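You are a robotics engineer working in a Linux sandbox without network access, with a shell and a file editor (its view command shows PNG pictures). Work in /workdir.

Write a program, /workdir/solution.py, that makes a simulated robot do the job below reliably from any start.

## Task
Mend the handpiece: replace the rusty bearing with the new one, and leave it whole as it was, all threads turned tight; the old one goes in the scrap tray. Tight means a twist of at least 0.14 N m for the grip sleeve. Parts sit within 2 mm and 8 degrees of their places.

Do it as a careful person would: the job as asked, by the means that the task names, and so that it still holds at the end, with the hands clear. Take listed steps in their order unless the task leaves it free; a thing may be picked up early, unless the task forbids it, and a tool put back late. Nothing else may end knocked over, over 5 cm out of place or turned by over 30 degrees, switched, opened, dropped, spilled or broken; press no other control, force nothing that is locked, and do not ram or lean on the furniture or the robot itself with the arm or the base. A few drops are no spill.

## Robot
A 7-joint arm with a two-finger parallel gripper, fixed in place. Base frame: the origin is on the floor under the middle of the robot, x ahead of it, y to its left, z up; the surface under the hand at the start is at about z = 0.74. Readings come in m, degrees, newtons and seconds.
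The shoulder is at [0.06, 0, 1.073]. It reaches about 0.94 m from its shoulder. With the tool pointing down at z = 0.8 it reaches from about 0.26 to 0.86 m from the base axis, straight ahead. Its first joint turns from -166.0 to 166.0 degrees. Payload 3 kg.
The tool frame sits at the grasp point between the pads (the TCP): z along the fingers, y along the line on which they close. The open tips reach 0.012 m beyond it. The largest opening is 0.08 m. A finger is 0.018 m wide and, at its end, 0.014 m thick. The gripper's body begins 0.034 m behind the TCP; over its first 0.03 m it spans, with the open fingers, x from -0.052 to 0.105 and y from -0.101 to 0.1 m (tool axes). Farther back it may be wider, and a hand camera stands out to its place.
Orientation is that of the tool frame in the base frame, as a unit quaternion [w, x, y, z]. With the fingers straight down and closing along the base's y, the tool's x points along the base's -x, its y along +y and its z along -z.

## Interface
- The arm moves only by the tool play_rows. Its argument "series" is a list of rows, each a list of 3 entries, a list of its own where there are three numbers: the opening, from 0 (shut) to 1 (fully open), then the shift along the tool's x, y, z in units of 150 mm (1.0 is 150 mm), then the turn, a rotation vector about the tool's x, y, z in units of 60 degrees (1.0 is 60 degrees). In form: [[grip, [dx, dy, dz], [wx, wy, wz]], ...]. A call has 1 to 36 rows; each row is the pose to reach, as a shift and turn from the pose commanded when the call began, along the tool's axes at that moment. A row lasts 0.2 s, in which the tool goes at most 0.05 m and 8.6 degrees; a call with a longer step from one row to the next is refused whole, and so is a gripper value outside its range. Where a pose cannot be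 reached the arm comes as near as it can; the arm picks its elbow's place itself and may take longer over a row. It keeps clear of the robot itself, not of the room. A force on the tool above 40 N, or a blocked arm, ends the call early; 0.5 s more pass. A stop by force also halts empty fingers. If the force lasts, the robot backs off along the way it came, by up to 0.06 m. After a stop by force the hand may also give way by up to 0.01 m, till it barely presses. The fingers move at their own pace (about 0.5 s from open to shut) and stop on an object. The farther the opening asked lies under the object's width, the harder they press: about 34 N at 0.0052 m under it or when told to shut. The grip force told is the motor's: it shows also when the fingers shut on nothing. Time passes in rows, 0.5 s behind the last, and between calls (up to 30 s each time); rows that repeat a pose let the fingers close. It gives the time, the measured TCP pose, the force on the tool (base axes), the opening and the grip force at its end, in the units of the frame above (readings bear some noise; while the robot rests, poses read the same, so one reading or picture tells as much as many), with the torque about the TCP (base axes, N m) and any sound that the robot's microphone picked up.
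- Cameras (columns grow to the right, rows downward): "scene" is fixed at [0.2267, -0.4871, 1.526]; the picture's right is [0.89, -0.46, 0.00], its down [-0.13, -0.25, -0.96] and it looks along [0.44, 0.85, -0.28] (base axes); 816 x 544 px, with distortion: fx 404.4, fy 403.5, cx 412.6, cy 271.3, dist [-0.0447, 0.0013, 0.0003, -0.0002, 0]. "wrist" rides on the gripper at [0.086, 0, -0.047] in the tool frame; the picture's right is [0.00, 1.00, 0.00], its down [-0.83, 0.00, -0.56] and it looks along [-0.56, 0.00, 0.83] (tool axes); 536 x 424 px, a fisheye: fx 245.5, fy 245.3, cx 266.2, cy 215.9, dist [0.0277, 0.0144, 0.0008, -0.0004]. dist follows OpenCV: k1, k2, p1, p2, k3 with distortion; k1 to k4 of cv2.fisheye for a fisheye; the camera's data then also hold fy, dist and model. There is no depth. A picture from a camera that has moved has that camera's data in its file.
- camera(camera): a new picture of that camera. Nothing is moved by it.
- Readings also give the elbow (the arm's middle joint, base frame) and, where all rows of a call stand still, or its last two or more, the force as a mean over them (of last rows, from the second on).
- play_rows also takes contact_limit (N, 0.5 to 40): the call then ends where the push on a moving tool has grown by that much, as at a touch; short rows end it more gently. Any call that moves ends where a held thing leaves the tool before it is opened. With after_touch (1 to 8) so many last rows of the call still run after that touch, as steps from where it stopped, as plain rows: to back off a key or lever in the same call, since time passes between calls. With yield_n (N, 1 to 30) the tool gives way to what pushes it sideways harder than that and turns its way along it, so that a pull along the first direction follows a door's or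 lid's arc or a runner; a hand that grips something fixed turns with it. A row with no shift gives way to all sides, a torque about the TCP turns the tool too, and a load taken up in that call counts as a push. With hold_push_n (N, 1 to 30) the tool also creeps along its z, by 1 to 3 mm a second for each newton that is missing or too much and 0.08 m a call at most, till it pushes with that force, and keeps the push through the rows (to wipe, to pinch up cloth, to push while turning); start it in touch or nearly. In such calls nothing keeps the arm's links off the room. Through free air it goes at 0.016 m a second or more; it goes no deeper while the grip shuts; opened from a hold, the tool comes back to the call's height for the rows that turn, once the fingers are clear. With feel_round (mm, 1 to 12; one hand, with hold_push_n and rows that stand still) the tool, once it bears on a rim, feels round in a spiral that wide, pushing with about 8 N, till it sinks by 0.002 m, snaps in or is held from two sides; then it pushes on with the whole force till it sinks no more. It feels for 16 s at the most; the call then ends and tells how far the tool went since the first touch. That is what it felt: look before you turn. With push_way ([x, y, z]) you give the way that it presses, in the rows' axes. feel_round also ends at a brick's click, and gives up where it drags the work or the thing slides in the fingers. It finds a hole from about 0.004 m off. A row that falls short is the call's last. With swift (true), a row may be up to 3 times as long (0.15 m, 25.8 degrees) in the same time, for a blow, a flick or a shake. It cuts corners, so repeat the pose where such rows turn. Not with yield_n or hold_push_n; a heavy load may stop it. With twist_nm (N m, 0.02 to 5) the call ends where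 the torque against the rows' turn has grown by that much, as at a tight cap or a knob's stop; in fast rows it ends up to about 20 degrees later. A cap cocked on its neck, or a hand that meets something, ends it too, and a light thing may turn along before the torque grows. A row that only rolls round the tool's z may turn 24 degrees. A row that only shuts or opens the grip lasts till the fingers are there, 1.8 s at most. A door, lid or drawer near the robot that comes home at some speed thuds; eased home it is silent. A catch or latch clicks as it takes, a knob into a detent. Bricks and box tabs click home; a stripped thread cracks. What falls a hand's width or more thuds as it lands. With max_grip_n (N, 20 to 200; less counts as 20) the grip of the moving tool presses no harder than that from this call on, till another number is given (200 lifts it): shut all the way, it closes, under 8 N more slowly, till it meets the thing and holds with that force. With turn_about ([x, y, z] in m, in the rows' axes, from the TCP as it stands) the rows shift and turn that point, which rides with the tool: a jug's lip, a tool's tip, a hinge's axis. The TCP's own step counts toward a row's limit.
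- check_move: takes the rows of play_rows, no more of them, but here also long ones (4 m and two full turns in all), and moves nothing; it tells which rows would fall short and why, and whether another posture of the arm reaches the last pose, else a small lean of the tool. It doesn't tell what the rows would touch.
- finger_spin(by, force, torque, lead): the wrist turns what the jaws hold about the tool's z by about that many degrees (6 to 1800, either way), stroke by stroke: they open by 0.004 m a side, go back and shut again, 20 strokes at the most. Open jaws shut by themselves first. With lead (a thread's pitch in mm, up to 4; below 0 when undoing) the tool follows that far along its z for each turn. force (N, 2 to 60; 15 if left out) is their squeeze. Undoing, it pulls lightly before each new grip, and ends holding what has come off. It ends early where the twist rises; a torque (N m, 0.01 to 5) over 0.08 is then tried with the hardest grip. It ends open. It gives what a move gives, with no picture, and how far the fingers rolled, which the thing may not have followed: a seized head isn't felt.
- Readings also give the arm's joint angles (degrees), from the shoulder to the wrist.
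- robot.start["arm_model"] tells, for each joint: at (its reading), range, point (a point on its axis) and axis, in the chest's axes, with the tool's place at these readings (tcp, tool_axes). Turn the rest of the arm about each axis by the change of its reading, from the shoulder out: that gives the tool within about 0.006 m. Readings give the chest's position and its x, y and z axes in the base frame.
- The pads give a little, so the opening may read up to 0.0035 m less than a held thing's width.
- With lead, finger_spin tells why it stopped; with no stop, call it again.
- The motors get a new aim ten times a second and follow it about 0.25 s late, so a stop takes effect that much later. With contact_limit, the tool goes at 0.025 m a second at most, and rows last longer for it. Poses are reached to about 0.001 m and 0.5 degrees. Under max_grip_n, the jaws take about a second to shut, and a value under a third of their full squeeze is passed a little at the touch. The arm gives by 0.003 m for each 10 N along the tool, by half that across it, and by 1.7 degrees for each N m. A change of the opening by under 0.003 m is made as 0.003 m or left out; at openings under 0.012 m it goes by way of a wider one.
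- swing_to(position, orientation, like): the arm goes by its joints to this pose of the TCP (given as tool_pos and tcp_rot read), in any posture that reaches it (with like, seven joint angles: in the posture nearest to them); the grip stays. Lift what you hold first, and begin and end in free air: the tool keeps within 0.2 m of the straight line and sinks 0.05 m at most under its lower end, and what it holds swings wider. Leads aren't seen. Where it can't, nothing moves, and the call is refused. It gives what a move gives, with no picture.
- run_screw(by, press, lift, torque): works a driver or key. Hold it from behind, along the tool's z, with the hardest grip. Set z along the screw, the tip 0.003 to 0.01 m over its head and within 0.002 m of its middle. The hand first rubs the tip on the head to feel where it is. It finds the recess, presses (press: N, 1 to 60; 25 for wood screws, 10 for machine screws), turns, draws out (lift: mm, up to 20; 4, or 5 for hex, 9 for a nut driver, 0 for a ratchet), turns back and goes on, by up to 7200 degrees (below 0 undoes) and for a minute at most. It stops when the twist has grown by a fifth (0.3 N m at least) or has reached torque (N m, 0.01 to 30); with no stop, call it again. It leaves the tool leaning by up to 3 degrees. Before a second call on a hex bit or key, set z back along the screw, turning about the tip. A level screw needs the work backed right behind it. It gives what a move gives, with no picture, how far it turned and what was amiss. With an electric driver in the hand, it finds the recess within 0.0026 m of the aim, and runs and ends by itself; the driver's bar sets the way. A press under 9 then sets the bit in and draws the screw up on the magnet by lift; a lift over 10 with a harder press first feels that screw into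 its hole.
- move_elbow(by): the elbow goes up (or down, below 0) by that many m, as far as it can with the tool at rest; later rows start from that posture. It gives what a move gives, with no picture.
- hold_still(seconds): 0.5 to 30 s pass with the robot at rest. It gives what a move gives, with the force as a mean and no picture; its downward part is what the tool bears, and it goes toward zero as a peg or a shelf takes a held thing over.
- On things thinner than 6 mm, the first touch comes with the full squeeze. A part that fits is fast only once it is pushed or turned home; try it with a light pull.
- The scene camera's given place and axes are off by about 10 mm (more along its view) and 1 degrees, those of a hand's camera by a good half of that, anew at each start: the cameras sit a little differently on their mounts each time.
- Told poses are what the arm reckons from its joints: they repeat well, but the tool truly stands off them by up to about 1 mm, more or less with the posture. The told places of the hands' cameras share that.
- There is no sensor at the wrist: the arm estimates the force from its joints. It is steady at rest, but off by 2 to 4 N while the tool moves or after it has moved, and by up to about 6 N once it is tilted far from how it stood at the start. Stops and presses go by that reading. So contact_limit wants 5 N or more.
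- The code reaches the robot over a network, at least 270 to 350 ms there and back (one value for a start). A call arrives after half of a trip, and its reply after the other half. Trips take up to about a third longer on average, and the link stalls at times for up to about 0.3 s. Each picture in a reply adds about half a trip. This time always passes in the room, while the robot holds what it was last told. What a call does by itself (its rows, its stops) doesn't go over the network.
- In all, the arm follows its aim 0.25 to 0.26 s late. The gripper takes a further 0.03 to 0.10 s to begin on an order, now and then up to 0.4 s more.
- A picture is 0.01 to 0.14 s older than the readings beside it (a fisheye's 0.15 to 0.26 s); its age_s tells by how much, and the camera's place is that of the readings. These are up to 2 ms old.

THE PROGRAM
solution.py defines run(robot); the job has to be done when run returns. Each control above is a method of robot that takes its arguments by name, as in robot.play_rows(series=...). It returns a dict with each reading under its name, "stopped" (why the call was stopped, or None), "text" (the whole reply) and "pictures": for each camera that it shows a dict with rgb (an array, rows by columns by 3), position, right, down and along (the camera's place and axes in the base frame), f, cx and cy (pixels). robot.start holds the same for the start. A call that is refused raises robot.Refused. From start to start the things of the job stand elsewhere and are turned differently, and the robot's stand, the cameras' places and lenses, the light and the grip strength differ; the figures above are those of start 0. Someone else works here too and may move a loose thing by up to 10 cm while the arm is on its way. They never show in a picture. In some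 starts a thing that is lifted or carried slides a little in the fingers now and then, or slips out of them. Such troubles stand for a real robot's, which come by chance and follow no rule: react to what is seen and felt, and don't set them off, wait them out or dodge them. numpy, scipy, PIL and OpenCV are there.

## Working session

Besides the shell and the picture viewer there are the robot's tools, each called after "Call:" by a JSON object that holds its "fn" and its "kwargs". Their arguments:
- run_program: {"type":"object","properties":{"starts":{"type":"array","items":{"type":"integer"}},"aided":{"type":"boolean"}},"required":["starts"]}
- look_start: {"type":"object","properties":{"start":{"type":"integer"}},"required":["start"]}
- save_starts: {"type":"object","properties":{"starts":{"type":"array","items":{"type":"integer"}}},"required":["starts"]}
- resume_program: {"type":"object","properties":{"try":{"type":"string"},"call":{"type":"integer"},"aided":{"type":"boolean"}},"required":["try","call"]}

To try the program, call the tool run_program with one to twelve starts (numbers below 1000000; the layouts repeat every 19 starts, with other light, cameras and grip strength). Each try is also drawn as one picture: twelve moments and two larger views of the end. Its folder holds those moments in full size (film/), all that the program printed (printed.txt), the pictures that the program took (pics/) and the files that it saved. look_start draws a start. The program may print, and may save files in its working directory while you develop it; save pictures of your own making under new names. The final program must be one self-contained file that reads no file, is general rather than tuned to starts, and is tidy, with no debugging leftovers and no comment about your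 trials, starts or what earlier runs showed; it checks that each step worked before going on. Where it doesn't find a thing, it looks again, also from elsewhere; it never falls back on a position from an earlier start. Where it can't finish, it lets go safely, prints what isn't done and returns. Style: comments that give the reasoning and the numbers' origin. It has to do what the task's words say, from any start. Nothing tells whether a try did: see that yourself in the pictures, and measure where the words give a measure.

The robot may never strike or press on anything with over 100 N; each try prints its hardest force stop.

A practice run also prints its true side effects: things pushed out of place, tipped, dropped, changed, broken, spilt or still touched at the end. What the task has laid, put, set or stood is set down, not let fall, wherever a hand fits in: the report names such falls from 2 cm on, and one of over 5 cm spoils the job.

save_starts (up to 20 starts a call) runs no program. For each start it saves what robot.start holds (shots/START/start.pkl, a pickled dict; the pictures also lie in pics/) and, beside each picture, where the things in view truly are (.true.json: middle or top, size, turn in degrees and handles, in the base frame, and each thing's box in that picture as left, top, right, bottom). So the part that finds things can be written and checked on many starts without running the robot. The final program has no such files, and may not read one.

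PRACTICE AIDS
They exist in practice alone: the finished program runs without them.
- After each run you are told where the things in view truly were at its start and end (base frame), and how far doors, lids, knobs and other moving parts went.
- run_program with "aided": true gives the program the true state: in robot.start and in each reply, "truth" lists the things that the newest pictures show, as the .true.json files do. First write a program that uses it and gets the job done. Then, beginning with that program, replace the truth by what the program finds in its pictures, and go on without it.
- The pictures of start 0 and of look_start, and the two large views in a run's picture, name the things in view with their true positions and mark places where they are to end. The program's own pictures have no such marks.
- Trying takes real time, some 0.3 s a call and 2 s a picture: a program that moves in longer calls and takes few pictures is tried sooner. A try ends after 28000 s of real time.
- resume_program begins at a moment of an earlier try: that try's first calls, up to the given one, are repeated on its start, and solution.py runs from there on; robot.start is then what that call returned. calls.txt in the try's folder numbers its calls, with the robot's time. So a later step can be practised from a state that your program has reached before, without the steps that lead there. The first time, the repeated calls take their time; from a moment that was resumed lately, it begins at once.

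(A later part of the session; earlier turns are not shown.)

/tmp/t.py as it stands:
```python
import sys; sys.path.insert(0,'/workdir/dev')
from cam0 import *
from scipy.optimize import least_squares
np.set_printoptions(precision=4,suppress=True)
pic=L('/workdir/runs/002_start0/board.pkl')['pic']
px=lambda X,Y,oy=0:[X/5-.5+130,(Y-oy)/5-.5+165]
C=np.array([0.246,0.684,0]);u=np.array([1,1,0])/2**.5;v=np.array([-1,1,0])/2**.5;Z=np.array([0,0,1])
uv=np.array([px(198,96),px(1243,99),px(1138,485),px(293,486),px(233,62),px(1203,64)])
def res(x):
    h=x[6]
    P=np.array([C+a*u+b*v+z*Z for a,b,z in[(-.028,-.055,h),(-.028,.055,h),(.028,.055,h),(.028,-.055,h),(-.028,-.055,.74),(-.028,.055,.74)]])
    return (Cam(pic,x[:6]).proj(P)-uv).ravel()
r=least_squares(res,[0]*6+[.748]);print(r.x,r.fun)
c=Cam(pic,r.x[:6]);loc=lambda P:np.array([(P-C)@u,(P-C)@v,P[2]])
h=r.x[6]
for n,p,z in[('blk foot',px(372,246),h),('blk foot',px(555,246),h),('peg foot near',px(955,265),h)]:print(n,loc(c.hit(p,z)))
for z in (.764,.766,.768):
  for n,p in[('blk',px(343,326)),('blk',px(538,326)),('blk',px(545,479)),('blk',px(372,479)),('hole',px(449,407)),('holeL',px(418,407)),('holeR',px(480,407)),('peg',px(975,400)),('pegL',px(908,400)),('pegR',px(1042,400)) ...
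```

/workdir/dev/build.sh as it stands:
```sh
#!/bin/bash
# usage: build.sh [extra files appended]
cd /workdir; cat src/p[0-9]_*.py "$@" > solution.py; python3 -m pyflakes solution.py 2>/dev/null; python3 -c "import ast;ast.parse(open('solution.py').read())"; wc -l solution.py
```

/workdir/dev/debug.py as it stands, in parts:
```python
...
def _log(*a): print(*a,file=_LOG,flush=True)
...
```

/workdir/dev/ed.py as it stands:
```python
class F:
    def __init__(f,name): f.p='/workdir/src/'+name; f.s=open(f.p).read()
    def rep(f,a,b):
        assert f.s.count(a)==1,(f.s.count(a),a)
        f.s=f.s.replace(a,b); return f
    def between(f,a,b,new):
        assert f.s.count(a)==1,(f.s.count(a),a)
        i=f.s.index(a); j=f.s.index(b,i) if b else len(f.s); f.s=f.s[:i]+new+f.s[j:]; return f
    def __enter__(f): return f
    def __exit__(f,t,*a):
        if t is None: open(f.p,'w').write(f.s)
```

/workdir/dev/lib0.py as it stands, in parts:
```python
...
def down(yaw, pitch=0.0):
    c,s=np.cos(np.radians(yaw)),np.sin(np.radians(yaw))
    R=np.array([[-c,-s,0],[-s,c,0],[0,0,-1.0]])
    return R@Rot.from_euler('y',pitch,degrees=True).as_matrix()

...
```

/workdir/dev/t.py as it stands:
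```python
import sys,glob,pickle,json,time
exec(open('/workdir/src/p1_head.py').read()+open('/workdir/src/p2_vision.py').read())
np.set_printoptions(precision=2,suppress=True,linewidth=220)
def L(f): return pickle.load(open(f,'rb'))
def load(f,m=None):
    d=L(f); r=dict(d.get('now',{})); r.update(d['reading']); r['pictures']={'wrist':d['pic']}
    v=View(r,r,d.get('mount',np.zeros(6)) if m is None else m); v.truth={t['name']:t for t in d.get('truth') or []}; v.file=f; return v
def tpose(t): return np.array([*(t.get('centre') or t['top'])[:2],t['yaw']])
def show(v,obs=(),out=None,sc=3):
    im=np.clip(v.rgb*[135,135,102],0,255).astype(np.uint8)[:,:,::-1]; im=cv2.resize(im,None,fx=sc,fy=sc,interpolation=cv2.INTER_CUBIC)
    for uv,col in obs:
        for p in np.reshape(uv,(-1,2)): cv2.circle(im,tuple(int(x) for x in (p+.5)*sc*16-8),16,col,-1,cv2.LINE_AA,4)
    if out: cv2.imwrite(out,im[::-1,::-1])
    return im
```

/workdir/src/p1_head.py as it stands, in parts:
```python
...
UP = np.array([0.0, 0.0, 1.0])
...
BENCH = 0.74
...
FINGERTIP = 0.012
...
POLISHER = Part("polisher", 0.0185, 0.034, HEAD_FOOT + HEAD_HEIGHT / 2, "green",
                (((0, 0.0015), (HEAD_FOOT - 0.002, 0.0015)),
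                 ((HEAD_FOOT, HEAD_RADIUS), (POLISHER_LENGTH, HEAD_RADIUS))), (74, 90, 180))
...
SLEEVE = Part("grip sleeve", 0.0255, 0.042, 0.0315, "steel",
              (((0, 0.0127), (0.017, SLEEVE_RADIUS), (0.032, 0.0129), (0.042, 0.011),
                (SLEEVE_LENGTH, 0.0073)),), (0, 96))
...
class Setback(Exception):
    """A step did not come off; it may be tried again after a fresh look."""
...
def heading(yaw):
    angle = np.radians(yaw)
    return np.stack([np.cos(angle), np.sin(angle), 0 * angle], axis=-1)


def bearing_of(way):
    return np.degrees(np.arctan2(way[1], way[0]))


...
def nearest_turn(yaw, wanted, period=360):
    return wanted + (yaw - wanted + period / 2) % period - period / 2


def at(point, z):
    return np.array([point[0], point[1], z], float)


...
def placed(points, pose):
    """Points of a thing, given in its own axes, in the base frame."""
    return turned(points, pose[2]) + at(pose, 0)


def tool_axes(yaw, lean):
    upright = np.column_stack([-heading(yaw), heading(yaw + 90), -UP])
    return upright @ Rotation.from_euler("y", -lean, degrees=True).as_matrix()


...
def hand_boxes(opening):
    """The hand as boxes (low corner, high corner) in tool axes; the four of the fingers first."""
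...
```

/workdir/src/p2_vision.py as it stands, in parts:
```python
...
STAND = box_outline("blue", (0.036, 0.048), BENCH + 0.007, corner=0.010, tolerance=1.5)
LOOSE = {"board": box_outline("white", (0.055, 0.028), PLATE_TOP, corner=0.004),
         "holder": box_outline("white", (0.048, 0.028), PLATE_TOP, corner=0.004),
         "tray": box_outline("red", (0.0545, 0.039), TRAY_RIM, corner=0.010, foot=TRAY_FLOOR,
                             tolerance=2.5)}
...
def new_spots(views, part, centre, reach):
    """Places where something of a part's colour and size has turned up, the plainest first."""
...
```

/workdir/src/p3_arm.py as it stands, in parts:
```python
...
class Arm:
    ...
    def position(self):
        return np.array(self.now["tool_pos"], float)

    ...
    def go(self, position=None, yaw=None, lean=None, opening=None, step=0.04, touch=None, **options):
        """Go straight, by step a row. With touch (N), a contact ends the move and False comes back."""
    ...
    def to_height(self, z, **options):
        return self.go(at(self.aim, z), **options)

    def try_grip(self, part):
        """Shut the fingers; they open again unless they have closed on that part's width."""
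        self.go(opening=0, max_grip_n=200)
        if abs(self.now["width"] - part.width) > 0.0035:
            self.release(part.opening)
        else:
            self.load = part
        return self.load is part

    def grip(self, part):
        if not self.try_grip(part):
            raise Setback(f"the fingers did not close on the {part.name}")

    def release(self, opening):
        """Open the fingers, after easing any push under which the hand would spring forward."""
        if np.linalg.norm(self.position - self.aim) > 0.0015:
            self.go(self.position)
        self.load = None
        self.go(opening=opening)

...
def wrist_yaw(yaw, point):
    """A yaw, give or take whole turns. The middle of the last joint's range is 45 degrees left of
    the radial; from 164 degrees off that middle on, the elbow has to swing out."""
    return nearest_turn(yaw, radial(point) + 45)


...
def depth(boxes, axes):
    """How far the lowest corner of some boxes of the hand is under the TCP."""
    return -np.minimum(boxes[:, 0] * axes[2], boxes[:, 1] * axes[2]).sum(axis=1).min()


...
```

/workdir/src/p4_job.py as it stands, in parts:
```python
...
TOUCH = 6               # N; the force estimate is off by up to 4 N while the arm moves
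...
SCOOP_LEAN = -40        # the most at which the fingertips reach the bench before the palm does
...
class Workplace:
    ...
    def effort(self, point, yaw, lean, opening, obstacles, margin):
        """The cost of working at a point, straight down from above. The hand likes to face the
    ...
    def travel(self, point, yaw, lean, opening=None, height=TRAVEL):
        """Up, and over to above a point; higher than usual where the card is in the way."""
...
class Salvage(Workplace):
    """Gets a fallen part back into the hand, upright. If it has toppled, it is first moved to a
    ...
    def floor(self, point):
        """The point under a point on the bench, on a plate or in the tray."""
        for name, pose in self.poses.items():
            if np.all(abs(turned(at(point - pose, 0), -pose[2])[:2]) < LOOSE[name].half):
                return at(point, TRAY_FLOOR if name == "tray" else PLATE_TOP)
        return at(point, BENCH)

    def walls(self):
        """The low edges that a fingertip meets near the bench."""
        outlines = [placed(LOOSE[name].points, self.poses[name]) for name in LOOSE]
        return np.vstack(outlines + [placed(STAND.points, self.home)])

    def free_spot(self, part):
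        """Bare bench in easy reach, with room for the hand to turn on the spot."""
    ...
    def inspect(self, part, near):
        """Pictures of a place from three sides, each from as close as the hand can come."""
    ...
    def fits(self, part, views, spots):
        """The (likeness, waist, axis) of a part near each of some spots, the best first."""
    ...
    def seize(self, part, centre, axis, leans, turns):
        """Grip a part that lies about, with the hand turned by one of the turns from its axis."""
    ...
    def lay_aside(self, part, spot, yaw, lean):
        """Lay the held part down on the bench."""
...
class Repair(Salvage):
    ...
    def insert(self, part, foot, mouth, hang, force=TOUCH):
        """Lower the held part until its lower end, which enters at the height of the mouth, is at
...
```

```bash
cd /workdir; cat > /tmp/e.py <<'EOF'
import sys; sys.path.insert(0,'/workdir/dev')
from ed import F
with F('p4_job.py') as f:
    f.between('''            places = [self.floor(centre) for likeness''','''    def seize(self, part, centre''','''            places = [self.floor(centre) for score, centre, _ in fits[:3] if score > 0.12]
        for place in places:
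            views = self.inspect(part, place)
            for score, centre, axis in self.fits(part, views, [place, *new_spots(views, part, place, 0.04)]):
                if score > 0.3:
                    return centre, axis
        raise Setback("it was not found")

''')
EOF
python3 /tmp/e.py; sed -n 290,462p src/p4_job.py
```

```text
class Salvage(Workplace):
    """Gets a fallen part back into the hand, upright. If it has toppled, it is first moved to a
    free spot, where the hand has room to grip it aslant."""

    def __init__(self, robot):
        super().__init__(robot)
        self.spots = {}     # where parts were laid aside
        self.misses = []    # stances in which the fingers have just failed to get a part

    def hold(self, part, foot, tilt=0):
        """Note how a part sits in the fingers, from where its lower end was when they shut and how
        far it was tilted towards the yaw."""
        axes = tool_axes(self.arm.yaw, -tilt)
        self.offset, self.drop = -(foot - self.arm.position) @ axes[:, 0], (foot - self.arm.position) @ axes[:, 2]
        self.where[part], self.tip = "hand", np.zeros(3)

    def floor(self, point):
        """The point under a point on the bench, on a plate or in the tray."""
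        for name, pose in self.poses.items():
            if np.all(abs(turned(at(point - pose, 0), -pose[2])[:2]) < LOOSE[name].half):
                return at(point, TRAY_FLOOR if name == "tray" else PLATE_TOP)
        return at(point, BENCH)

    def walls(self):
        """The low edges that a fingertip meets near the bench."""
        outlines = [placed(LOOSE[name].points, self.poses[name]) for name in LOOSE]
        return np.vstack(outlines + [placed(STAND.points, self.home)])

    def free_spot(self, part):
        """Bare bench in easy reach, with room for the hand to turn on the spot."""
        grid = bench_grid(self.home, 0.3, BENCH, 0.02).reshape(-1, 3)
        spots = []
        for spot in grid[abs(np.linalg.norm(grid[:, :2] - SHOULDER[:2], axis=1) - 0.52) < 0.13]:
            ring = spot + circle(0.05, 0)
            if any(np.mean(view.sees(ring) & view.shows("bench", ring)) > 0.95 for view in self.first_views):
                others = [self.spots[other] for other in self.spots if self.where[other] == "aside"]
                points = np.vstack([self.obstacles(part, spot), self.walls(), *others])
                # Tall things have to be missed by the hand's body, which reaches out 0.115.
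                room = np.linalg.norm(points[:, :2] - spot[:2], axis=1) - 0.06 * (points[:, 2] > BENCH + 0.04)
                spots.append((min(room.min(), 0.09) - 0.05 * distance(spot, self.home), *spot))
        if not spots or max(spots)[0] < 0.06:
            raise Setback("there is no free spot on the bench")
        return np.array(max(spots)[1:])

    def inspect(self, part, near):
        """Pictures of a place from three sides, each from as close as the hand can come."""
        obstacles, views = self.obstacles(part, near), []
        earlier = min((view for view in self.first_views if view.sees(near + circle(0.03, 0)).all()),
                      key=lambda view: distance(view.eye, near), default=None)
        # The upright hand reaches 0.75 from the shoulder at any yaw.
        station = near - max(0, distance(near, SHOULDER) - 0.75) * heading(radial(near))
        for yaw in self.home[2] + np.array([-60, 30, 120]):
            self.travel(station, yaw, 0, FULL_OPENING)
            for z in (BENCH + 0.09, BENCH + 0.14):
                if clearance(at(station, z), self.arm.axes, FULL_OPENING, obstacles) > 0.015:
                    self.arm.to_height(z, step=0.025)
                    break
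            views.append(self.look())
            views[-1].earlier = earlier
        return views

    def fits(self, part, views, spots):
        """The (likeness, waist, axis) of a part near each of some spots, the best first."""
        # Other steel that is new in the pictures: a parked part, or the new bearing's bare pin.
        taken = [(self.seat(other), 0.018) for other in SEATS if self.where[other] == "seat"]
        taken += [(self.spots[other], 0.03) for other in self.spots
                  if self.where[other] == "aside" and other is not part]
        taken += [(self.seat(NEW_BEARING), 0.008)]
        fits = [fit_part(views, part, self.floor(spot)) for spot in spots]
        return sorted((fit for fit in fits
                       if part.colour != "steel" or all(distance(fit[1], spot) > gap for spot, gap in taken)),
                      key=lambda fit: -fit[0])

    def find(self, part):
        """The waist and axis of a loose part. What looks like it from afar is inspected closely."""
        if self.where[part] == "aside":
            places = [self.spots[part]]
        else:
            views = self.revisit()
            fits = self.fits(part, views, new_spots(views, part, self.home, 0.4))
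            places = [self.floor(centre) for score, centre, _ in fits[:3] if score > 0.12]
        for place in places:
            views = self.inspect(part, place)
            for score, centre, axis in self.fits(part, views, [place, *new_spots(views, part, place, 0.04)]):
                if score > 0.3:
                    return centre, axis
        raise Setback("it was not found")

    def seize(self, part, centre, axis, leans, turns):
        """Grip a part that lies about, with the hand turned by one of the turns from its axis."""
        arm, grips = self.arm, []
        obstacles = np.vstack([self.obstacles(part, centre), self.walls()])
        lying, bottom = abs(axis[2]) < 0.9, self.floor(centre)[2] + 0.001
        for turn, lean in product(turns if lying else range(0, 360, 15), leans):
            yaw = wrist_yaw(bearing_of(axis) + turn, centre)
            by_its_ends = lying and abs(heading(turn)[1]) > 0.7
            width = part.shape[-1][-1][0] - part.shape[-1][0][0] if by_its_ends else part.width
            held, axes = part._replace(width=width, opening=width + 0.012), tool_axes(yaw, lean)
            low = max(centre[2], bottom + depth(hand_boxes(0)[:2], axes))
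            tried = sum(np.hypot(nearest_turn(yaw - y, 0, 180), 2 * (lean - l)) < 25 for y, l in self.misses)
            # In a tight place, the edge or the very end of the pads will do.
            for shift, lift in product((0, -0.004, 0.004, -0.008, 0.008), (0, 0.005)):
                point = at(centre, low + lift) + shift * heading(yaw)
                x, _, z = (centre - point) @ axes
                if abs(x) < 0.009 and z < FINGERTIP:
                    cost = (self.effort(point, yaw, lean, held.opening, obstacles, 0.005)
                            + 200 * (abs(x) + lift) + 300 * max(0, z - 0.006)
                            + lying * abs(nearest_turn(turn, 0, 90)) / 15)
                    # A higher cost means that the hand would be well inside something, or out of reach.
                    if cost < 14:
                        grips.append((cost + 3 * tried, yaw, lean, held, *point))
        if not grips:
            raise Setback("the hand cannot get at it")
        _, yaw, lean, held, *point = min(grips)
        self.misses.append((yaw, lean))
        self.travel(point, yaw, lean, held.opening)
        if not arm.go(point, step=0.004, touch=TOUCH + 2):
            arm.to_height(arm.position[2] + 0.001)
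        arm.grip(held)
        self.misses.clear()

    def lay_aside(self, part, spot, yaw, lean):
        """Lay the held part down on the bench."""
        arm = self.arm
        arm.to_height(arm.aim[2] + 0.03, step=0.008)
        self.travel(spot, wrist_yaw(yaw, spot), lean)
        arm.to_height(BENCH + 0.07, step=0.02)
        body, fingers = (depth(boxes, arm.axes) for boxes in np.split(hand_boxes(0), [4])[::-1])
        # The fingers open only a little, so that a round part comes to rest between them.
        opening = arm.load.width + 0.006
        with suppress(Setback):     # if it slips now, it is as good as down
            if not arm.to_height(BENCH + max(body + 0.003, fingers - 0.003), step=0.003, touch=TOUCH):
                arm.to_height(arm.position[2] + 0.001)
        arm.release(opening)
        self.robot.hold_still(seconds=1)
        arm.to_height(BENCH + 0.07, step=0.006)
        self.where[part], self.spots[part] = "aside", spot

    def rescue(self, part):
        """Take a loose part in the hand or, if it cannot be held upright yet, lay it down better."""
        arm, (centre, axis) = self.arm, self.find(part)
        tilt = min(part.tilts, key=lambda rest: abs(rest - np.degrees(np.arccos(axis[2]))))
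        # Jaws that close askew turn a bearing into line, but not the long parts.
        any_turn = range(0, 360, {POLISHER: 180, SLEEVE: 90}.get(part, 30))
        if part is OLD_BEARING or tilt == 0 or (part is NEW_BEARING and tilt == 180):
            self.seize(part, centre, axis, LEANS, any_turn)
            self.hold(part, centre - waist(part) * UP)
            arm.to_height(arm.aim[2] + 0.03, step=0.008)
        elif self.where[part] == "astray":
            self.seize(part, centre, axis, (0, 10, 20, -15, -30), any_turn)
            spot = self.free_spot(part)
            self.lay_aside(part, spot, arm.yaw + self.facing(part, spot) - bearing_of(axis), arm.lean)
        elif part is not NEW_BEARING and tilt != 180:
            # A quarter turn of the lean stands it up; the hand cannot lean far either way.
            self.seize(part, centre, axis, (SCOOP_LEAN,), (0,))
            axis = np.sin(np.radians(tilt)) * heading(arm.yaw) + np.cos(np.radians(tilt)) * UP
            self.hold(part, centre - waist(part) * axis, tilt)
            arm.to_height(arm.aim[2] + 0.03, step=0.008)
            self.travel(centre, arm.yaw, SCOOP_LEAN + tilt)
        else:
            # What stands on its head or on its edge is tipped over.
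            self.seize(part, centre, axis, (18,), (0, 180))
            self.lay_aside(part, self.spots[part], self.facing(part, self.spots[part]), TIP_LEAN)

    def facing(self, part, spot):
        """The yaw at which the hand can best lean far over at a spot."""
        return self.stance(part, spot + 0.03 * UP, (TIP_LEAN,))[1]


class Repair(Salvage):
    """The steps of the job. Each is checked, and tried again from what is then seen."""
```

```bash
cd /workdir; cat > /tmp/e.py <<'EOF'
import sys; sys.path.insert(0,'/workdir/dev')
from ed import F
with F('p4_job.py') as f:
    f.rep('''            self.seize(part, centre, axis, (0, 10, 20, -15, -30), any_turn)
            spot = self.free_spot(part)
''','''            spot = self.free_spot(part)
            self.seize(part, centre, axis, (0, 10, 20, -15, -30), any_turn)
''')
EOF
python3 /tmp/e.py; cat >> dev/x5.py <<'EOF'
_insp=Salvage.inspect
def _insp2(self,part,near):
    _log('     > inspect',np.round(near,4)); r=_insp(self,part,near); _log('     truth',[(t['centre'],t['tilt']) for t in getattr(self.robot,'truth',None) or [] if part.name in t['name']], 'earlier',r[0].earlier is not None); return r
Salvage.inspect=_insp2
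EOF
cat > dev/rs.sh <<'EOF'
#!/bin/bash
# short account of the rescues of a run
cd /workdir; grep -E "fit_part|truth|> inspect|grip/try_grip.*w 0.0 |seize/_drop.*touch|left the tool|free_spot" runs/$1/log.txt | sed -E "s/array//g; s/_dropping_go//; s/'//g; s/ F \[.*\] T [-0-9.]+//; s/; the commanded.*//; s/ +/ /g" | awk '!(/fit_part/ && match($0,/\(0\.[0-9]+/) && substr($0,RSTART+1,RLENGTH-1)+0<0.15)' | cut -c1-130
EOF
chmod +x dev/rs.sh; dev/build.sh dev/debug.py dev/x5.py
```

```text
1552 solution.py
```

Call:
{"fn": "run_program", "kwargs": {"starts": [4,5,3], "aided": true}}

```text
start 4: the program ran to its end; ended at 1929 s after 898 calls; force stops 0; side effects: none; picture: runs/033_start4/film.png
truly, at the start (base frame, m): new bearing middle [0.485, 0.548, 0.765], turned -40.0 degrees; grip sleeve middle [0.395, 0.677, 0.853], turned -45.0 degrees; rubber polisher middle [0.395, 0.677, 0.892], turned -45.0 degrees; scrap tray top [0.543, 0.665, 0.744], turned 32.0 degrees
truly, at the end (base frame, m): 
plan ['p1', 'g2', 'r1', 'n2']
polisher: TEST DROP
polisher: the fingers did not close on the polisher
rusty bearing: TEST DROP
rusty bearing: the fingers did not close on the rusty bearing
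rusty bearing: the fingers did not close on the rusty bearing
rusty bearing: the fingers did not close on the rusty bearing
rusty bearing: the fingers did not close on the rusty bearing
rusty bearing: the fingers did not close on the rusty bearing
rusty bearing: the fingers did not close on the rusty bearing
rusty bearing: the fingers did not close on the rusty bearing
new bearing: TEST DROP
grip sleeve: TEST DROP
grip sleeve: the hand cannot get at it
grip sleeve: the hand cannot get at it
grip sleeve: the hand cannot get at it
grip sleeve: the hand cannot get at it
grip sleeve: the hand cannot get at it
grip sleeve: the hand cannot get at it
grip sleeve: the hand cannot get at it
grip sleeve: the hand cannot get at it
grip sleeve: the hand cannot get at it
grip sleeve: the hand cannot get at it
grip sleeve: the hand cannot get at it
grip sleeve: the hand cannot get at it
Could not put on the grip sleeve: the grip sleeve could not be moved.
Not done: put on the grip sleeve; tighten the grip sleeve; put in the polisher; press the polisher home.

start 5: the program ran to its end; ended at 863 s after 336 calls; force stops 0; side effects: none; picture: runs/033_start5/film.png
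truly, at the start (base frame, m): new bearing middle [0.513, 0.483, 0.765], turned -31.0 degrees; grip sleeve middle [0.359, 0.571, 0.853], turned -45.0 degrees; rubber polisher middle [0.359, 0.571, 0.892], turned -45.0 degrees; scrap tray top [0.381, 0.4, 0.744], turned -146.0 degrees
truly, at the end (base frame, m): grip sleeve middle [0.359, 0.571, 0.853], turned -158.0 degrees; rubber polisher middle [0.359, 0.571, 0.892], turned 135.0 degrees; rusty bearing middle [0.382, 0.399, 0.747], turned 14.0 degrees; scrap tray top [0.381, 0.401, 0.744], turned -146.0 degrees; leaflet middle [0.409, 0.786, 0.873], turned -48.0 degrees; parts board middle [0.246, 0.685, 0.754], turned -45.0 degrees; scrap tray middle [0.381, 0.401, 0.751], turned -146.0 degrees; bearing holder middle [0.534, 0.471, 0.753], turned -31.0 degrees
plan ['p1', 'g2', 'r1', 'n2']
polisher: TEST DROP
rusty bearing: TEST DROP
new bearing: TEST DROP
grip sleeve: TEST DROP
The handpiece is mended.

start 3: the program ran to its end; ended at 775 s after 414 calls; force stops 0; side effects: none; picture: runs/033_start3/film.png
truly, at the start (base frame, m): new bearing middle [0.468, 0.454, 0.765], turned -19.0 degrees; grip sleeve middle [0.395, 0.607, 0.853], turned -45.0 degrees; rubber polisher middle [0.395, 0.607, 0.892], turned -45.0 degrees; scrap tray top [0.591, 0.547, 0.744], turned -55.0 degrees; parts board middle [0.281, 0.72, 0.754], turned -45.0 degrees
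truly, at the end (base frame, m): new bearing middle [0.468, 0.454, 0.765], turned -19.0 degrees; grip sleeve middle [0.395, 0.607, 0.853], turned -45.0 degrees; rubber polisher middle [0.321, 0.772, 0.75], turned 48.0 degrees; scrap tray top [0.591, 0.547, 0.744], turned -55.0 degrees; leaflet middle [0.437, 0.81, 0.873], turned -41.0 degrees; parts board middle [0.281, 0.72, 0.754], turned -45.0 degrees; bearing holder middle [0.491, 0.446, 0.753], turned -19.0 degrees; scrap tray middle [0.591, 0.547, 0.751], turned -55.0 degrees
plan ['p1', 'g2', 'r1', 'n2']
polisher: TEST DROP
polisher: the hand cannot get at it
polisher: the hand cannot get at it
polisher: the hand cannot get at it
polisher: the hand cannot get at it
polisher: the hand cannot get at it
polisher: the hand cannot get at it
polisher: the hand cannot get at it
polisher: the hand cannot get at it
polisher: the hand cannot get at it
polisher: the hand cannot get at it
polisher: the hand cannot get at it
polisher: the hand cannot get at it
Could not pull the polisher: the polisher could not be moved.
Not done: pull the polisher; take off the grip sleeve; scrap the rusty bearing; fit the new bearing; put on the grip sleeve; tighten the grip sleeve; put in the polisher; press the polisher home.
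```

```bash
cd /workdir; dev/rs.sh 033_start4 | head -90; echo; dev/rs.sh 033_start3 | head -12
```

```text
 > fit_part [polisher] (0.43, ([0.2775, 0.8076, 0.7549]), tilt, 172, az, 96)
 > inspect [0.2775 0.8076 0.75 ]
 truth [] earlier True
 > fit_part [polisher] (0.63, ([0.2773, 0.8032, 0.7562]), tilt, 179, az, -141)
 > fit_part [polisher] (0.63, ([0.2773, 0.8033, 0.7562]), tilt, 180, az, -105)
 > free_spot [polisher] [0.2736 0.5386 0.74 ]
 truth []
 118.0 _seize2/seize/ play [0.278, 0.803, 0.7859] y60 l20 w 0.0308 0.1 J3 19 8 row 6: touch
 > fit_part [polisher] (0.43, ([0.2784, 0.8062, 0.7545]), tilt, 175, az, 96)
 > inspect [0.2784 0.8062 0.75 ]
 truth [([0.279, 0.802, 0.767], 180)] earlier True
 > fit_part [polisher] (0.62, ([0.2783, 0.8033, 0.7559]), tilt, 179, az, 29)
 > fit_part [polisher] (0.62, ([0.2783, 0.8033, 0.7559]), tilt, 179, az, 29)
 > free_spot [polisher] [0.2736 0.5386 0.74 ]
 truth [([0.279, 0.802, 0.767], 180)]
 201.0 _seize2/seize/ play [0.2836, 0.7967, 0.7682] y-241 l20 w 0.0302 0.0 J3 37 8 row 9: touch
 > fit_part [rusty bearing] (0.68, ([0.4848, 0.6423, 0.7485]), tilt, 90, az, 26)
 > inspect [0.4848 0.6423 0.74 ]
 truth [] earlier True
 > fit_part [rusty bearing] (0.66, ([0.4848, 0.6417, 0.7485]), tilt, 90, az, -157)
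 > fit_part [rusty bearing] (0.66, ([0.4848, 0.6417, 0.7485]), tilt, 90, az, -157)
 truth []
 451.6 _seize2/seize/ play [0.4814, 0.6403, 0.7773] y23 l0 w 0.0284 0.3 J3 5 8 row 8: touch
 454.4 grip/try_grip/ play [0.4811, 0.6399, 0.778] y23 l0 w 0.0 29.5 J3 5 
 > fit_part [rusty bearing] (0.68, ([0.4847, 0.6426, 0.7485]), tilt, 90, az, -161)
 > inspect [0.4847 0.6426 0.74 ]
 truth [] earlier True
 > fit_part [rusty bearing] (0.67, ([0.4846, 0.6419, 0.7486]), tilt, 90, az, -156)
 > fit_part [rusty bearing] (0.67, ([0.4846, 0.6419, 0.7486]), tilt, 90, az, -156)
 truth []
 525.1 _seize2/seize/ play [0.4853, 0.6428, 0.7774] y-247 l0 w 0.0189 0.0 J3 19 8 row 8: touch
 527.9 grip/try_grip/ play [0.4844, 0.6423, 0.7784] y-247 l0 w 0.0 31.6 J3 19 
 > fit_part [rusty bearing] (0.66, ([0.4847, 0.6424, 0.7486]), tilt, 89, az, 19)
 > inspect [0.4847 0.6424 0.74 ]
 truth [] earlier True
 > fit_part [rusty bearing] (0.71, ([0.4846, 0.6418, 0.7486]), tilt, 90, az, -154)
 > fit_part [rusty bearing] (0.7, ([0.4846, 0.6418, 0.7486]), tilt, 90, az, -154)
 truth []
 599.7 _seize2/seize/ play [0.4849, 0.6425, 0.7773] y25 l0 w 0.0278 0.0 J3 7 8 row 8: touch
 602.6 grip/try_grip/ play [0.4841, 0.6413, 0.7775] y25 l0 w 0.0 31.7 J3 7 
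 > fit_part [rusty bearing] (0.67, ([0.4846, 0.6423, 0.7485]), tilt, 91, az, -158)
 > inspect [0.4846 0.6423 0.74 ]
 truth [] earlier True
 > fit_part [rusty bearing] (0.72, ([0.4846, 0.6417, 0.7485]), tilt, 90, az, 25)
 > fit_part [rusty bearing] (0.72, ([0.4846, 0.6417, 0.7485]), tilt, 90, az, 25)
 truth []
 669.6 _seize2/seize/ play [0.485, 0.6419, 0.7773] y-215 l0 w 0.0189 0.0 J3 24 8 row 8: touch
 672.4 grip/try_grip/ play [0.484, 0.6417, 0.7786] y-215 l0 w 0.0 31.5 J3 23 
 > fit_part [rusty bearing] (0.64, ([0.4847, 0.6422, 0.7485]), tilt, 91, az, -157)
 > inspect [0.4847 0.6422 0.74 ]
 truth [] earlier True
 > fit_part [rusty bearing] (0.72, ([0.4846, 0.6417, 0.7486]), tilt, 92, az, -154)
 > fit_part [rusty bearing] (0.72, ([0.4846, 0.6417, 0.7486]), tilt, 92, az, -154)
 truth []
 741.9 _seize2/seize/ play [0.4849, 0.6423, 0.7775] y-184 l0 w 0.0281 0.1 J3 27 8 row 8: touch
 744.7 grip/try_grip/ play [0.4841, 0.6416, 0.7783] y-184 l0 w 0.0 30.5 J3 28 
 > fit_part [rusty bearing] (0.65, ([0.4846, 0.6425, 0.7485]), tilt, 89, az, 20)
 > inspect [0.4846 0.6425 0.74 ]
 truth [] earlier True
 > fit_part [rusty bearing] (0.73, ([0.4844, 0.6417, 0.7487]), tilt, 92, az, -153)
 > fit_part [rusty bearing] (0.73, ([0.4844, 0.6416, 0.7487]), tilt, 89, az, 27)
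 truth []
 816.1 _seize2/seize/ play [0.4849, 0.6428, 0.7774] y-243 l0 w 0.0181 0.0 J3 20 8 row 8: touch
 819.2 grip/try_grip/ play [0.4842, 0.6412, 0.7785] y-243 l0 w 0.0 29.5 J3 20 
 > fit_part [rusty bearing] (0.66, ([0.4843, 0.6423, 0.7487]), tilt, 94, az, -158)
 > inspect [0.4843 0.6423 0.74 ]
 truth [] earlier True
 > fit_part [rusty bearing] (0.73, ([0.4844, 0.6418, 0.7486]), tilt, 88, az, 27)
 > fit_part [rusty bearing] (0.73, ([0.4844, 0.6418, 0.7486]), tilt, 88, az, 27)
 truth []
 889.2 _seize2/seize/ play [0.4848, 0.6418, 0.7792] y-243 l16 w 0.0186 0.1 J3 26 8 row 7: touch
 892.0 grip/try_grip/ play [0.4838, 0.6417, 0.7803] y-243 l16 w 0.0 31.8 J3 26 
 > fit_part [rusty bearing] (0.65, ([0.4849, 0.6425, 0.7485]), tilt, 90, az, -156)
 > inspect [0.4849 0.6425 0.74 ]
 truth [] earlier True
 > fit_part [rusty bearing] (0.73, ([0.4847, 0.6418, 0.7485]), tilt, 90, az, 25)
 > fit_part [rusty bearing] (0.73, ([0.4847, 0.6418, 0.7485]), tilt, 90, az, 25)
 truth []
 > fit_part [new bearing] (0.61, ([0.4715, 0.5899, 0.7433]), tilt, 180, az, -61)
 > fit_part [new bearing] (0.28, ([0.4857, 0.5491, 0.765 ]), tilt, 180, az, 179)
 > fit_part [new bearing] (0.21, ([0.2677, 0.8147, 0.7725]), tilt, 0, az, -111)
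 > inspect [0.4715 0.5899 0.74 ]
 truth [] earlier True
 > fit_part [new bearing] (0.6, ([0.471 , 0.5896, 0.7437]), tilt, 178, az, 76)
 > fit_part [new bearing] (0.6, ([0.4709, 0.5894, 0.7435]), tilt, 2, az, -64)
 > fit_part [new bearing] (0.34, ([0.4882, 0.5466, 0.7546]), tilt, 9, az, 148)
 truth []
 > fit_part [grip sleeve] (0.37, ([0.197 , 0.8669, 0.7531]), tilt, 96, az, 122)
 > fit_part [grip sleeve] (0.37, ([0.1969, 0.8671, 0.7531]), tilt, 96, az, 122)
 > inspect [0.1969 0.8671 0.74 ]

 > fit_part [polisher] (0.52, ([0.3336, 0.7678, 0.7502]), tilt, 74, az, 151)
 > inspect [0.3336 0.7678 0.74 ]
 truth [([0.321, 0.772, 0.75], 90)] earlier True
 > fit_part [polisher] (0.52, ([0.3311, 0.7638, 0.7503]), tilt, 93, az, -43)
 > fit_part [polisher] (0.52, ([0.3311, 0.7637, 0.7504]), tilt, 93, az, -42)
 > free_spot [polisher] [0.2752 0.4672 0.74 ]
 truth [([0.321, 0.772, 0.75], 90)]
 > fit_part [polisher] (0.52, ([0.3332, 0.7688, 0.7502]), tilt, 74, az, 149)
 > inspect [0.3332 0.7688 0.74 ]
 truth [([0.321, 0.772, 0.75], 90)] earlier True
 > fit_part [polisher] (0.53, ([0.3309, 0.7644, 0.75 ]), tilt, 96, az, -41)
 > fit_part [polisher] (0.52, ([0.3309, 0.7641, 0.7503]), tilt, 95, az, -41)
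```

```bash
cd /workdir; cat > /tmp/e.py <<'EOF'
import sys; sys.path.insert(0,'/workdir/dev')
from ed import F
with F('p3_arm.py') as f:
    f.rep('''    def try_grip(self, part):
        """Shut the fingers; they open again unless they have closed on that part's width."""
        self.go(opening=0, max_grip_n=200)
        if abs(self.now["width"] - part.width) > 0.0035:
            self.release(part.opening)
        else:
            self.load = part
        return self.load is part

    def grip(self, part):
        if not self.try_grip(part):
''','''    def try_grip(self, part, extra=0):
        """Shut the fingers; they open again unless they have closed on that part's width, or on up
        to an extra width more. The pads give by up to 0.0035."""
        self.go(opening=0, max_grip_n=200)
        if -0.0035 < self.now["width"] - part.width < 0.0035 + extra:
            self.load = part
        else:
            self.release(part.opening)
        return self.load is part

    def grip(self, part, extra=0):
        if not self.try_grip(part, extra):
''')
with F('p4_job.py') as f:
    f.between('''    def seize(self, part, centre, axis, leans, turns):''','''    def lay_aside(self''','''    def grips(self, part, centre, axis, leans, turns):
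        """The ways to grip a loose part with the hand turned by one of the turns from its axis:
        (cost, yaw, lean, the least and the most width between the jaws, x, y, z)."""
        obstacles = np.vstack([self.obstacles(part, centre), self.walls()])
        lying, length = abs(axis[2]) < 0.9, part.shape[-1][-1][0] - part.shape[-1][0][0]
        for turn, lean in product(turns if lying else range(0, 360, 15), leans):
            yaw = wrist_yaw(bearing_of(axis) + turn, centre)
            axes, (along, across, _) = tool_axes(yaw, lean), abs(heading(turn * lying))
            # Jaws that close askew may or may not turn the part into line.
            most = along * part.width + across * length
            least = min(most, part.width, length if across > 0.1 else most)
            low = max(centre[2], self.floor(centre)[2] + 0.001 + depth(hand_boxes(0)[:2], axes))
            # In a tight place, the edge or the very end of the pads will do. On the faces of the
            # polisher's head, they have to stay beside its shank.
            shifts = (-0.013, 0.013) if part is POLISHER and across > 0.1 else (0, -0.004, 0.004, -0.008, 0.008)
            for shift, lift in product(shifts, (0, 0.005)):
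                point = at(centre, low + lift) + shift * heading(yaw)
                x, _, z = (centre - point) @ axes
                if np.min(np.abs(shifts)) - 0.002 < abs(x) < max(shifts) + 0.001 and z < FINGERTIP:
                    cost = (self.effort(point, yaw, lean, most + 0.012, obstacles, 0.005)
                            + 200 * (abs(x) + lift) + 300 * max(0, z - 0.006) + 6 * along * across)
                    # A higher cost means that the hand would be well inside something, or out of reach.
                    if cost < 14:
                        tried = sum(np.hypot(nearest_turn(yaw - miss[0], 0, 180), 2 * (lean - miss[1])) < 25
                                    for miss in self.misses)
                        yield cost + 3 * tried, yaw, lean, least, most, *point

    def seize(self, part, centre, axis, leans, turns):
        arm, grip = self.arm, min(self.grips(part, centre, axis, leans, turns), default=None)
        if grip is None:
            raise Setback("the hand cannot get at it")
        _, yaw, lean, least, most, *point = grip
        self.misses.append((yaw, lean))
        self.travel(point, yaw, lean, most + 0.012)
        if not arm.go(point, step=0.004, touch=TOUCH + 2):
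            arm.to_height(arm.position[2] + 0.001)
        arm.grip(part._replace(width=least, opening=most + 0.012), most - least)
        self.misses.clear()

''')
    f.rep("opening = arm.load.width + 0.006","opening = arm.now[\"width\"] + 0.006")
    f.rep('''        # Jaws that close askew turn a bearing into line, but not the long parts.
        any_turn = range(0, 360, {POLISHER: 180, SLEEVE: 90}.get(part, 30))
''','''        any_turn = range(0, 360, 90 if part is POLISHER else 15)
''')
    f.rep("(0, 10, 20, -15, -30), any_turn)","(0, 10, 20, -15, -30, SCOOP_LEAN), any_turn)")
EOF
python3 /tmp/e.py; dev/build.sh dev/debug.py dev/x5.py; cat > /tmp/g.py <<'EOF'
import sys,glob,pickle,time,numpy as np
g={}; exec(''.join(open(f).read() for f in sorted(glob.glob('/workdir/src/p[0-9]_*.py'))),g)
def job(run):
    d=pickle.load(open(sorted(glob.glob(f'/workdir/runs/{run}/*.pkl'))[-1],'rb'))
    j=g['Repair'].__new__(g['Repair']); j.home,j.poses,j.card=d['home'],d['poses'],d['card']; j.misses=[]; j.spots={}
    j.where={g[k]:'astray' for k in('POLISHER','SLEEVE','OLD_BEARING','NEW_BEARING')}; return j
np.set_printoptions(precision=4,suppress=True)
for run,part,c,t,az in(('033_start3','POLISHER',[0.3311,0.7638,0.7503],93,-43),('033_start4','SLEEVE',[0.197,0.867,0.7531],96,122),('033_start4','OLD_BEARING',[0.4847,0.6418,0.7485],90,25),('032_start2','SLEEVE',[0.931,0.033,0.753],96,-97+90),('032_start2','OLD_BEARING',[0.86,-0.004,0.743],0,0)):
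    j=job(run); ax=np.sin(np.radians(t))*g['heading'](az)+np.cos(np.radians(t))*g['UP']; t0=time.time()
    r=sorted(j.grips(g[part],np.array(c),ax,(0,10,20,-15,-30,-40),range(0,360,90 if part=='POLISHER' else 15)))
    print(run,part,len(r),round(time.time()-t0,1)); [print('  ',np.array(x)) for x in r[:3]]
EOF
python3 /tmp/g.py
```

```text
1558 solution.py
033_start3 POLISHER 2 0.5
   [ 6.6102 47.     10.      0.0073  0.0073  0.3222  0.7543  0.7544]
   [ 9.4347 47.     10.      0.0073  0.0073  0.3222  0.7543  0.7594]
033_start4 SLEEVE 2 1.7
   [ 12.4482 242.     -40.       0.0255   0.0621   0.1932   0.8599   0.756 ]
   [ 13.0267 242.     -40.       0.0255   0.0621   0.1932   0.8599   0.761 ]
033_start4 OLD_BEARING 216 2.9
   [ 2.5526 25.      0.      0.016   0.016   0.4847  0.6418  0.753 ]
   [  3.9554 205.       0.       0.016    0.016    0.4847   0.6418   0.753 ]
   [  4.3014 115.       0.       0.0065   0.0065   0.4847   0.6418   0.753 ]
032_start2 SLEEVE 0 5.7
032_start2 OLD_BEARING 0 1.3
```

```bash
cd /workdir; ls runs/033_start4/*inspect*.pkl | sed -n 7,12p; cat dev/v.py | head -30; grep -n "451.6" -B6 -A3 runs/033_start4/log.txt | cut -c1-200; grep -n "track tray" runs/033_start4/log.txt | cut -c1-160| head
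```

```text
runs/033_start4/045_find-_insp2-inspect.pkl
runs/033_start4/046_find-_insp2-inspect.pkl
runs/033_start4/047_find-_insp2-inspect.pkl
runs/033_start4/055_find-_insp2-inspect.pkl
runs/033_start4/056_find-_insp2-inspect.pkl
runs/033_start4/057_find-_insp2-inspect.pkl
# v.py cols scale x0,y0,x1,y1 run:k,k,k ...   -> /tmp/m.png (rotated so that ahead is up)
exec(open('/workdir/dev/t.py').read())
cols,sc=int(sys.argv[1]),float(sys.argv[2]); x0,y0,x1,y1=map(int,sys.argv[3].split(','))
ims=[]
for a in sys.argv[4:]:
    r,ks=a.split(':')
    for k in ks.split(','):
        v=load(glob.glob(f'/workdir/runs/{r}/{int(k):03d}_*.pkl')[0]); im=show(v,sc=1)[::-1,::-1][y0:y1,x0:x1]
        im=cv2.resize(np.ascontiguousarray(im),None,fx=sc,fy=sc,interpolation=cv2.INTER_CUBIC); cv2.putText(im,r[4:]+':'+k,(3,14),0,0.5,(0,255,255),1); ims.append(im)
while len(ims)%cols: ims.append(ims[0]*0)
cv2.imwrite('/tmp/m.png',np.vstack([np.hstack(ims[i:i+cols]) for i in range(0,len(ims),cols)]))
17-     > identify ['holder'] [  0.5034   0.5341 140.1539]
18-     > identify ['tray'] [ 0.5432  0.6672 31.9411]
19-     > shared_lean ['polisher'] 8
20-     > stance polisher [0.3936 0.6786 0.9052] [ 1.   44.86  8.  ]
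21-  28.8 over_home/travel/_dropping_go play [0.3929, 0.6781, 0.94] y45 l8 F [-0.1, -3.0, -1.3] T -0.01 w 0.0343 0.0 J3 23   
22-   pic 006_bring-take-take_off 
23:     > head_sag [] -9.71445146547012e-17
24-  30.7 take/take_off/_dropping_go play [0.3937, 0.678, 0.9201] y45 l8 F [0.2, -0.1, -0.2] T -0.07 w 0.0343 0.0 J3 22   
25-  32.5 take_off/close_on/_dropping_go play [0.3939, 0.6789, 0.9051] y45 l8 F [-0.3, -1.1, -1.4] T -0.04 w 0.0343 0.1 J3 22 8  
26-  34.0 grip/try_grip/_dropping_go play [0.3941, 0.6785, 0.9053] y45 l8 F [1.6, 0.2, -1.2] T -0.04 w 0.0192 40.8 J3 22   
--
226-     > fit_part ['rusty bearing'] (0.66, array([0.4848, 0.6417, 0.7485]), 'tilt', 90, 'az', -157)
227-     > fit_part ['rusty bearing'] (0.66, array([0.4848, 0.6417, 0.7485]), 'tilt', 90, 'az', -157)
228-     truth []
229- 436.3 seize/travel/_dropping_go play [0.4737, 0.6255, 0.9406] y-196 l0 F [-1.4, -0.3, 0.1] T -0.19 w 0.0799 0.1 J3 28   
230- 441.0 seize/travel/_dropping_go play [0.4811, 0.6407, 0.9399] y23 l0 F [0.0, -0.4, 1.2] T -0.06 w 0.0284 0.0 J3 6   
231- 449.2 _seize2/seize/_dropping_go play [0.481, 0.64, 0.797] y23 l0 F [-1.0, -0.1, -1.9] T 0.08 w 0.0284 0.0 J3 5 8  
232: 451.6 _seize2/seize/_dropping_go play [0.4814, 0.6403, 0.7773] y23 l0 F [0.3, -0.7, 0.2] T 0.01 w 0.0284 0.3 J3 5 8 row 8: touch; the commanded pose now lies on the row's line, 
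233- 452.9 _seize2/seize/_dropping_go play [0.4811, 0.64, 0.7781] y23 l0 F [0.6, -0.6, -0.6] T -0.05 w 0.0284 0.0 J3 5   
234- 454.4 grip/try_grip/_dropping_go play [0.4811, 0.6399, 0.778] y23 l0 F [0.7, -0.5, -0.8] T -0.05 w 0.0 29.5 J3 5   
235- 455.9 try_grip/release/_dropping_go play [0.4811, 0.6399, 0.778] y23 l0 F [0.7, -0.7, -0.7] T -0.06 w 0.0281 0.1 J3 5   
--
892-     truth [] earlier True
893-     > fit_part ['grip sleeve'] (0.45, array([0.1964, 0.8663, 0.7541]), 'tilt', 97, 'az', 120)
894-     > fit_part ['grip sleeve'] (0.45, array([0.1965, 0.8664, 0.754 ]), 'tilt', 97, 'az', 120)
895-     > fit_part ['grip sleeve'] (0.45, array([0.1964, 0.8664, 0.7541]), 'tilt', 97, 'az', 121)
896-     > free_spot ['grip sleeve'] [0.2136 0.6186 0.74  ]
897-     truth []
898:1451.6 bring/let_go/_dropping_go play [0.1773, 0.7405, 0.8301] y-195 l0 F [-0.3, -2.1, -1.4] T -0.24 w 0.0799 0.2 J3 30   
899-     > stance grip sleeve [0.3936 0.6786 0.8595] [ 0.   44.86  0.  ]
900-1453.8 over_home/travel/_dropping_go play [0.1767, 0.7406, 0.9403] y-195 l0 F [-1.7, -0.2, -2.7] T -0.29 w 0.0799 0.0 J3 34   
901-1457.9 over_home/travel/_dropping_go play [0.3935, 0.6785, 0.9401] y45 l0 F [-0.4, -1.2, -1.9] T -0.11 w 0.0421 0.1 J3 14   
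56:     > track tray True [ 0.5438  0.6663 32.2638] [ 0.5424  0.6669 31.5186] 0.56
246:     > track tray True [ 0.5432  0.6673 31.9867] [ 0.5443  0.6685 32.0351] 1.0
551:     > track tray True [ 0.5453  0.6722 31.9219] [ 0.5475  0.6732 31.778 ] 0.59
729:     > track tray True [ 0.5474  0.6734 31.7284] [ 0.5457  0.6734 31.6208] 0.7
826:     > track tray True [ 0.5472  0.6734 31.7205] [ 0.5456  0.6734 31.2088] 0.74
```

```bash
cd /workdir; ls runs/033_start4/*inspect*.pkl | head -9 | tail -3; python3 dev/v.py 3 1.0 0,0,424,536 033_start4:35,36,37 2>&1 | tail -2
```

```text
runs/033_start4/045_find-_insp2-inspect.pkl
runs/033_start4/046_find-_insp2-inspect.pkl
runs/033_start4/047_find-_insp2-inspect.pkl
```

View /tmp/m.png

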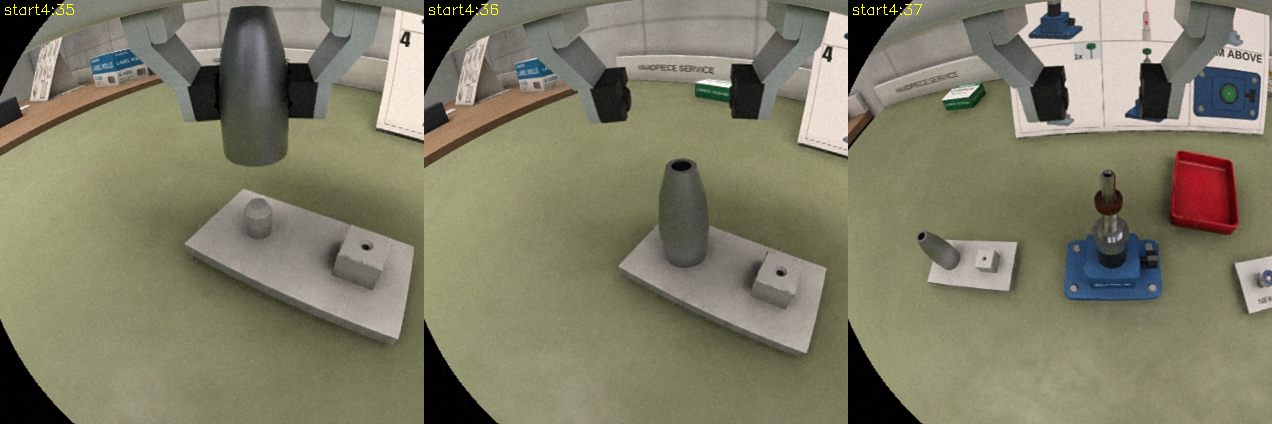

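```bash
cd /workdir; python3 dev/v.py 3 1.0 0,0,424,400 033_start4:45,46,47 2>&1 | tail -2
```

```text
(no output)
```

View /tmp/m.png

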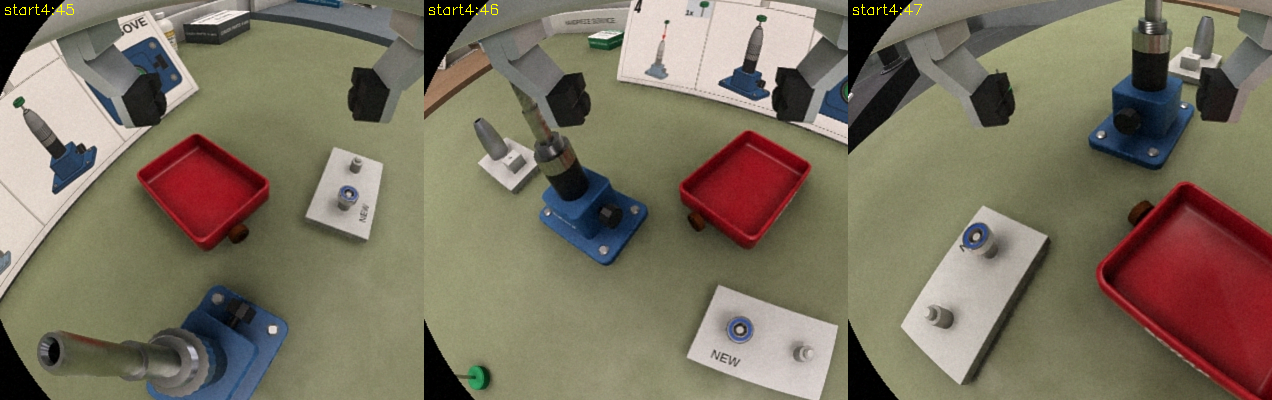

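```bash
cd /workdir; cat > /tmp/e.py <<'EOF'
import sys; sys.path.insert(0,'/workdir/dev')
from ed import F
with F('p4_job.py') as f:
    f.between('''        """The low edges that a fingertip meets near the bench."""''','''    def free_spot''','''        """The low walls that a fingertip meets near the bench, at their top and halfway down."""
        tops = np.vstack([placed(STAND.points, self.home),
                          *(placed(LOOSE[name].points, self.poses[name]) for name in LOOSE)])
        return np.vstack([tops, tops - (tops[:, 2:] - BENCH) / 2 * UP])

''')
EOF
python3 /tmp/e.py; sed -i "s#sorted(glob.glob(f'/workdir/runs/{run}/\*.pkl'))\[-1\]#sorted(glob.glob(f'/workdir/runs/{run}/*.pkl'))[47 if run=='033_start4' else -1]#" /tmp/g.py; python3 /tmp/g.py; sed -i 's/^SEED=1/SEED=2/' dev/x5.py; dev/build.sh dev/debug.py dev/x5.py
```

```text
033_start3 POLISHER 2 0.6
   [ 6.6102 47.     10.      0.0073  0.0073  0.3222  0.7543  0.7544]
   [ 9.4347 47.     10.      0.0073  0.0073  0.3222  0.7543  0.7594]
033_start4 SLEEVE 3 2.6
   [ 11.8698 242.     -40.       0.0255   0.0621   0.1932   0.8599   0.756 ]
   [ 12.425  242.     -40.       0.0255   0.0621   0.1932   0.8599   0.761 ]
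   [ 13.7705 242.     -40.       0.0255   0.0621   0.1951   0.8635   0.756 ]
033_start4 OLD_BEARING 230 3.4
   [  4.3014 115.       0.       0.0065   0.0065   0.4847   0.6418   0.753 ]
   [ 4.8956 25.      0.      0.016   0.016   0.4847  0.6418  0.753 ]
   [  5.1014 115.       0.       0.0065   0.0065   0.483    0.6454   0.753 ]
032_start2 SLEEVE 0 6.4
032_start2 OLD_BEARING 0 1.3
1559 solution.py
```

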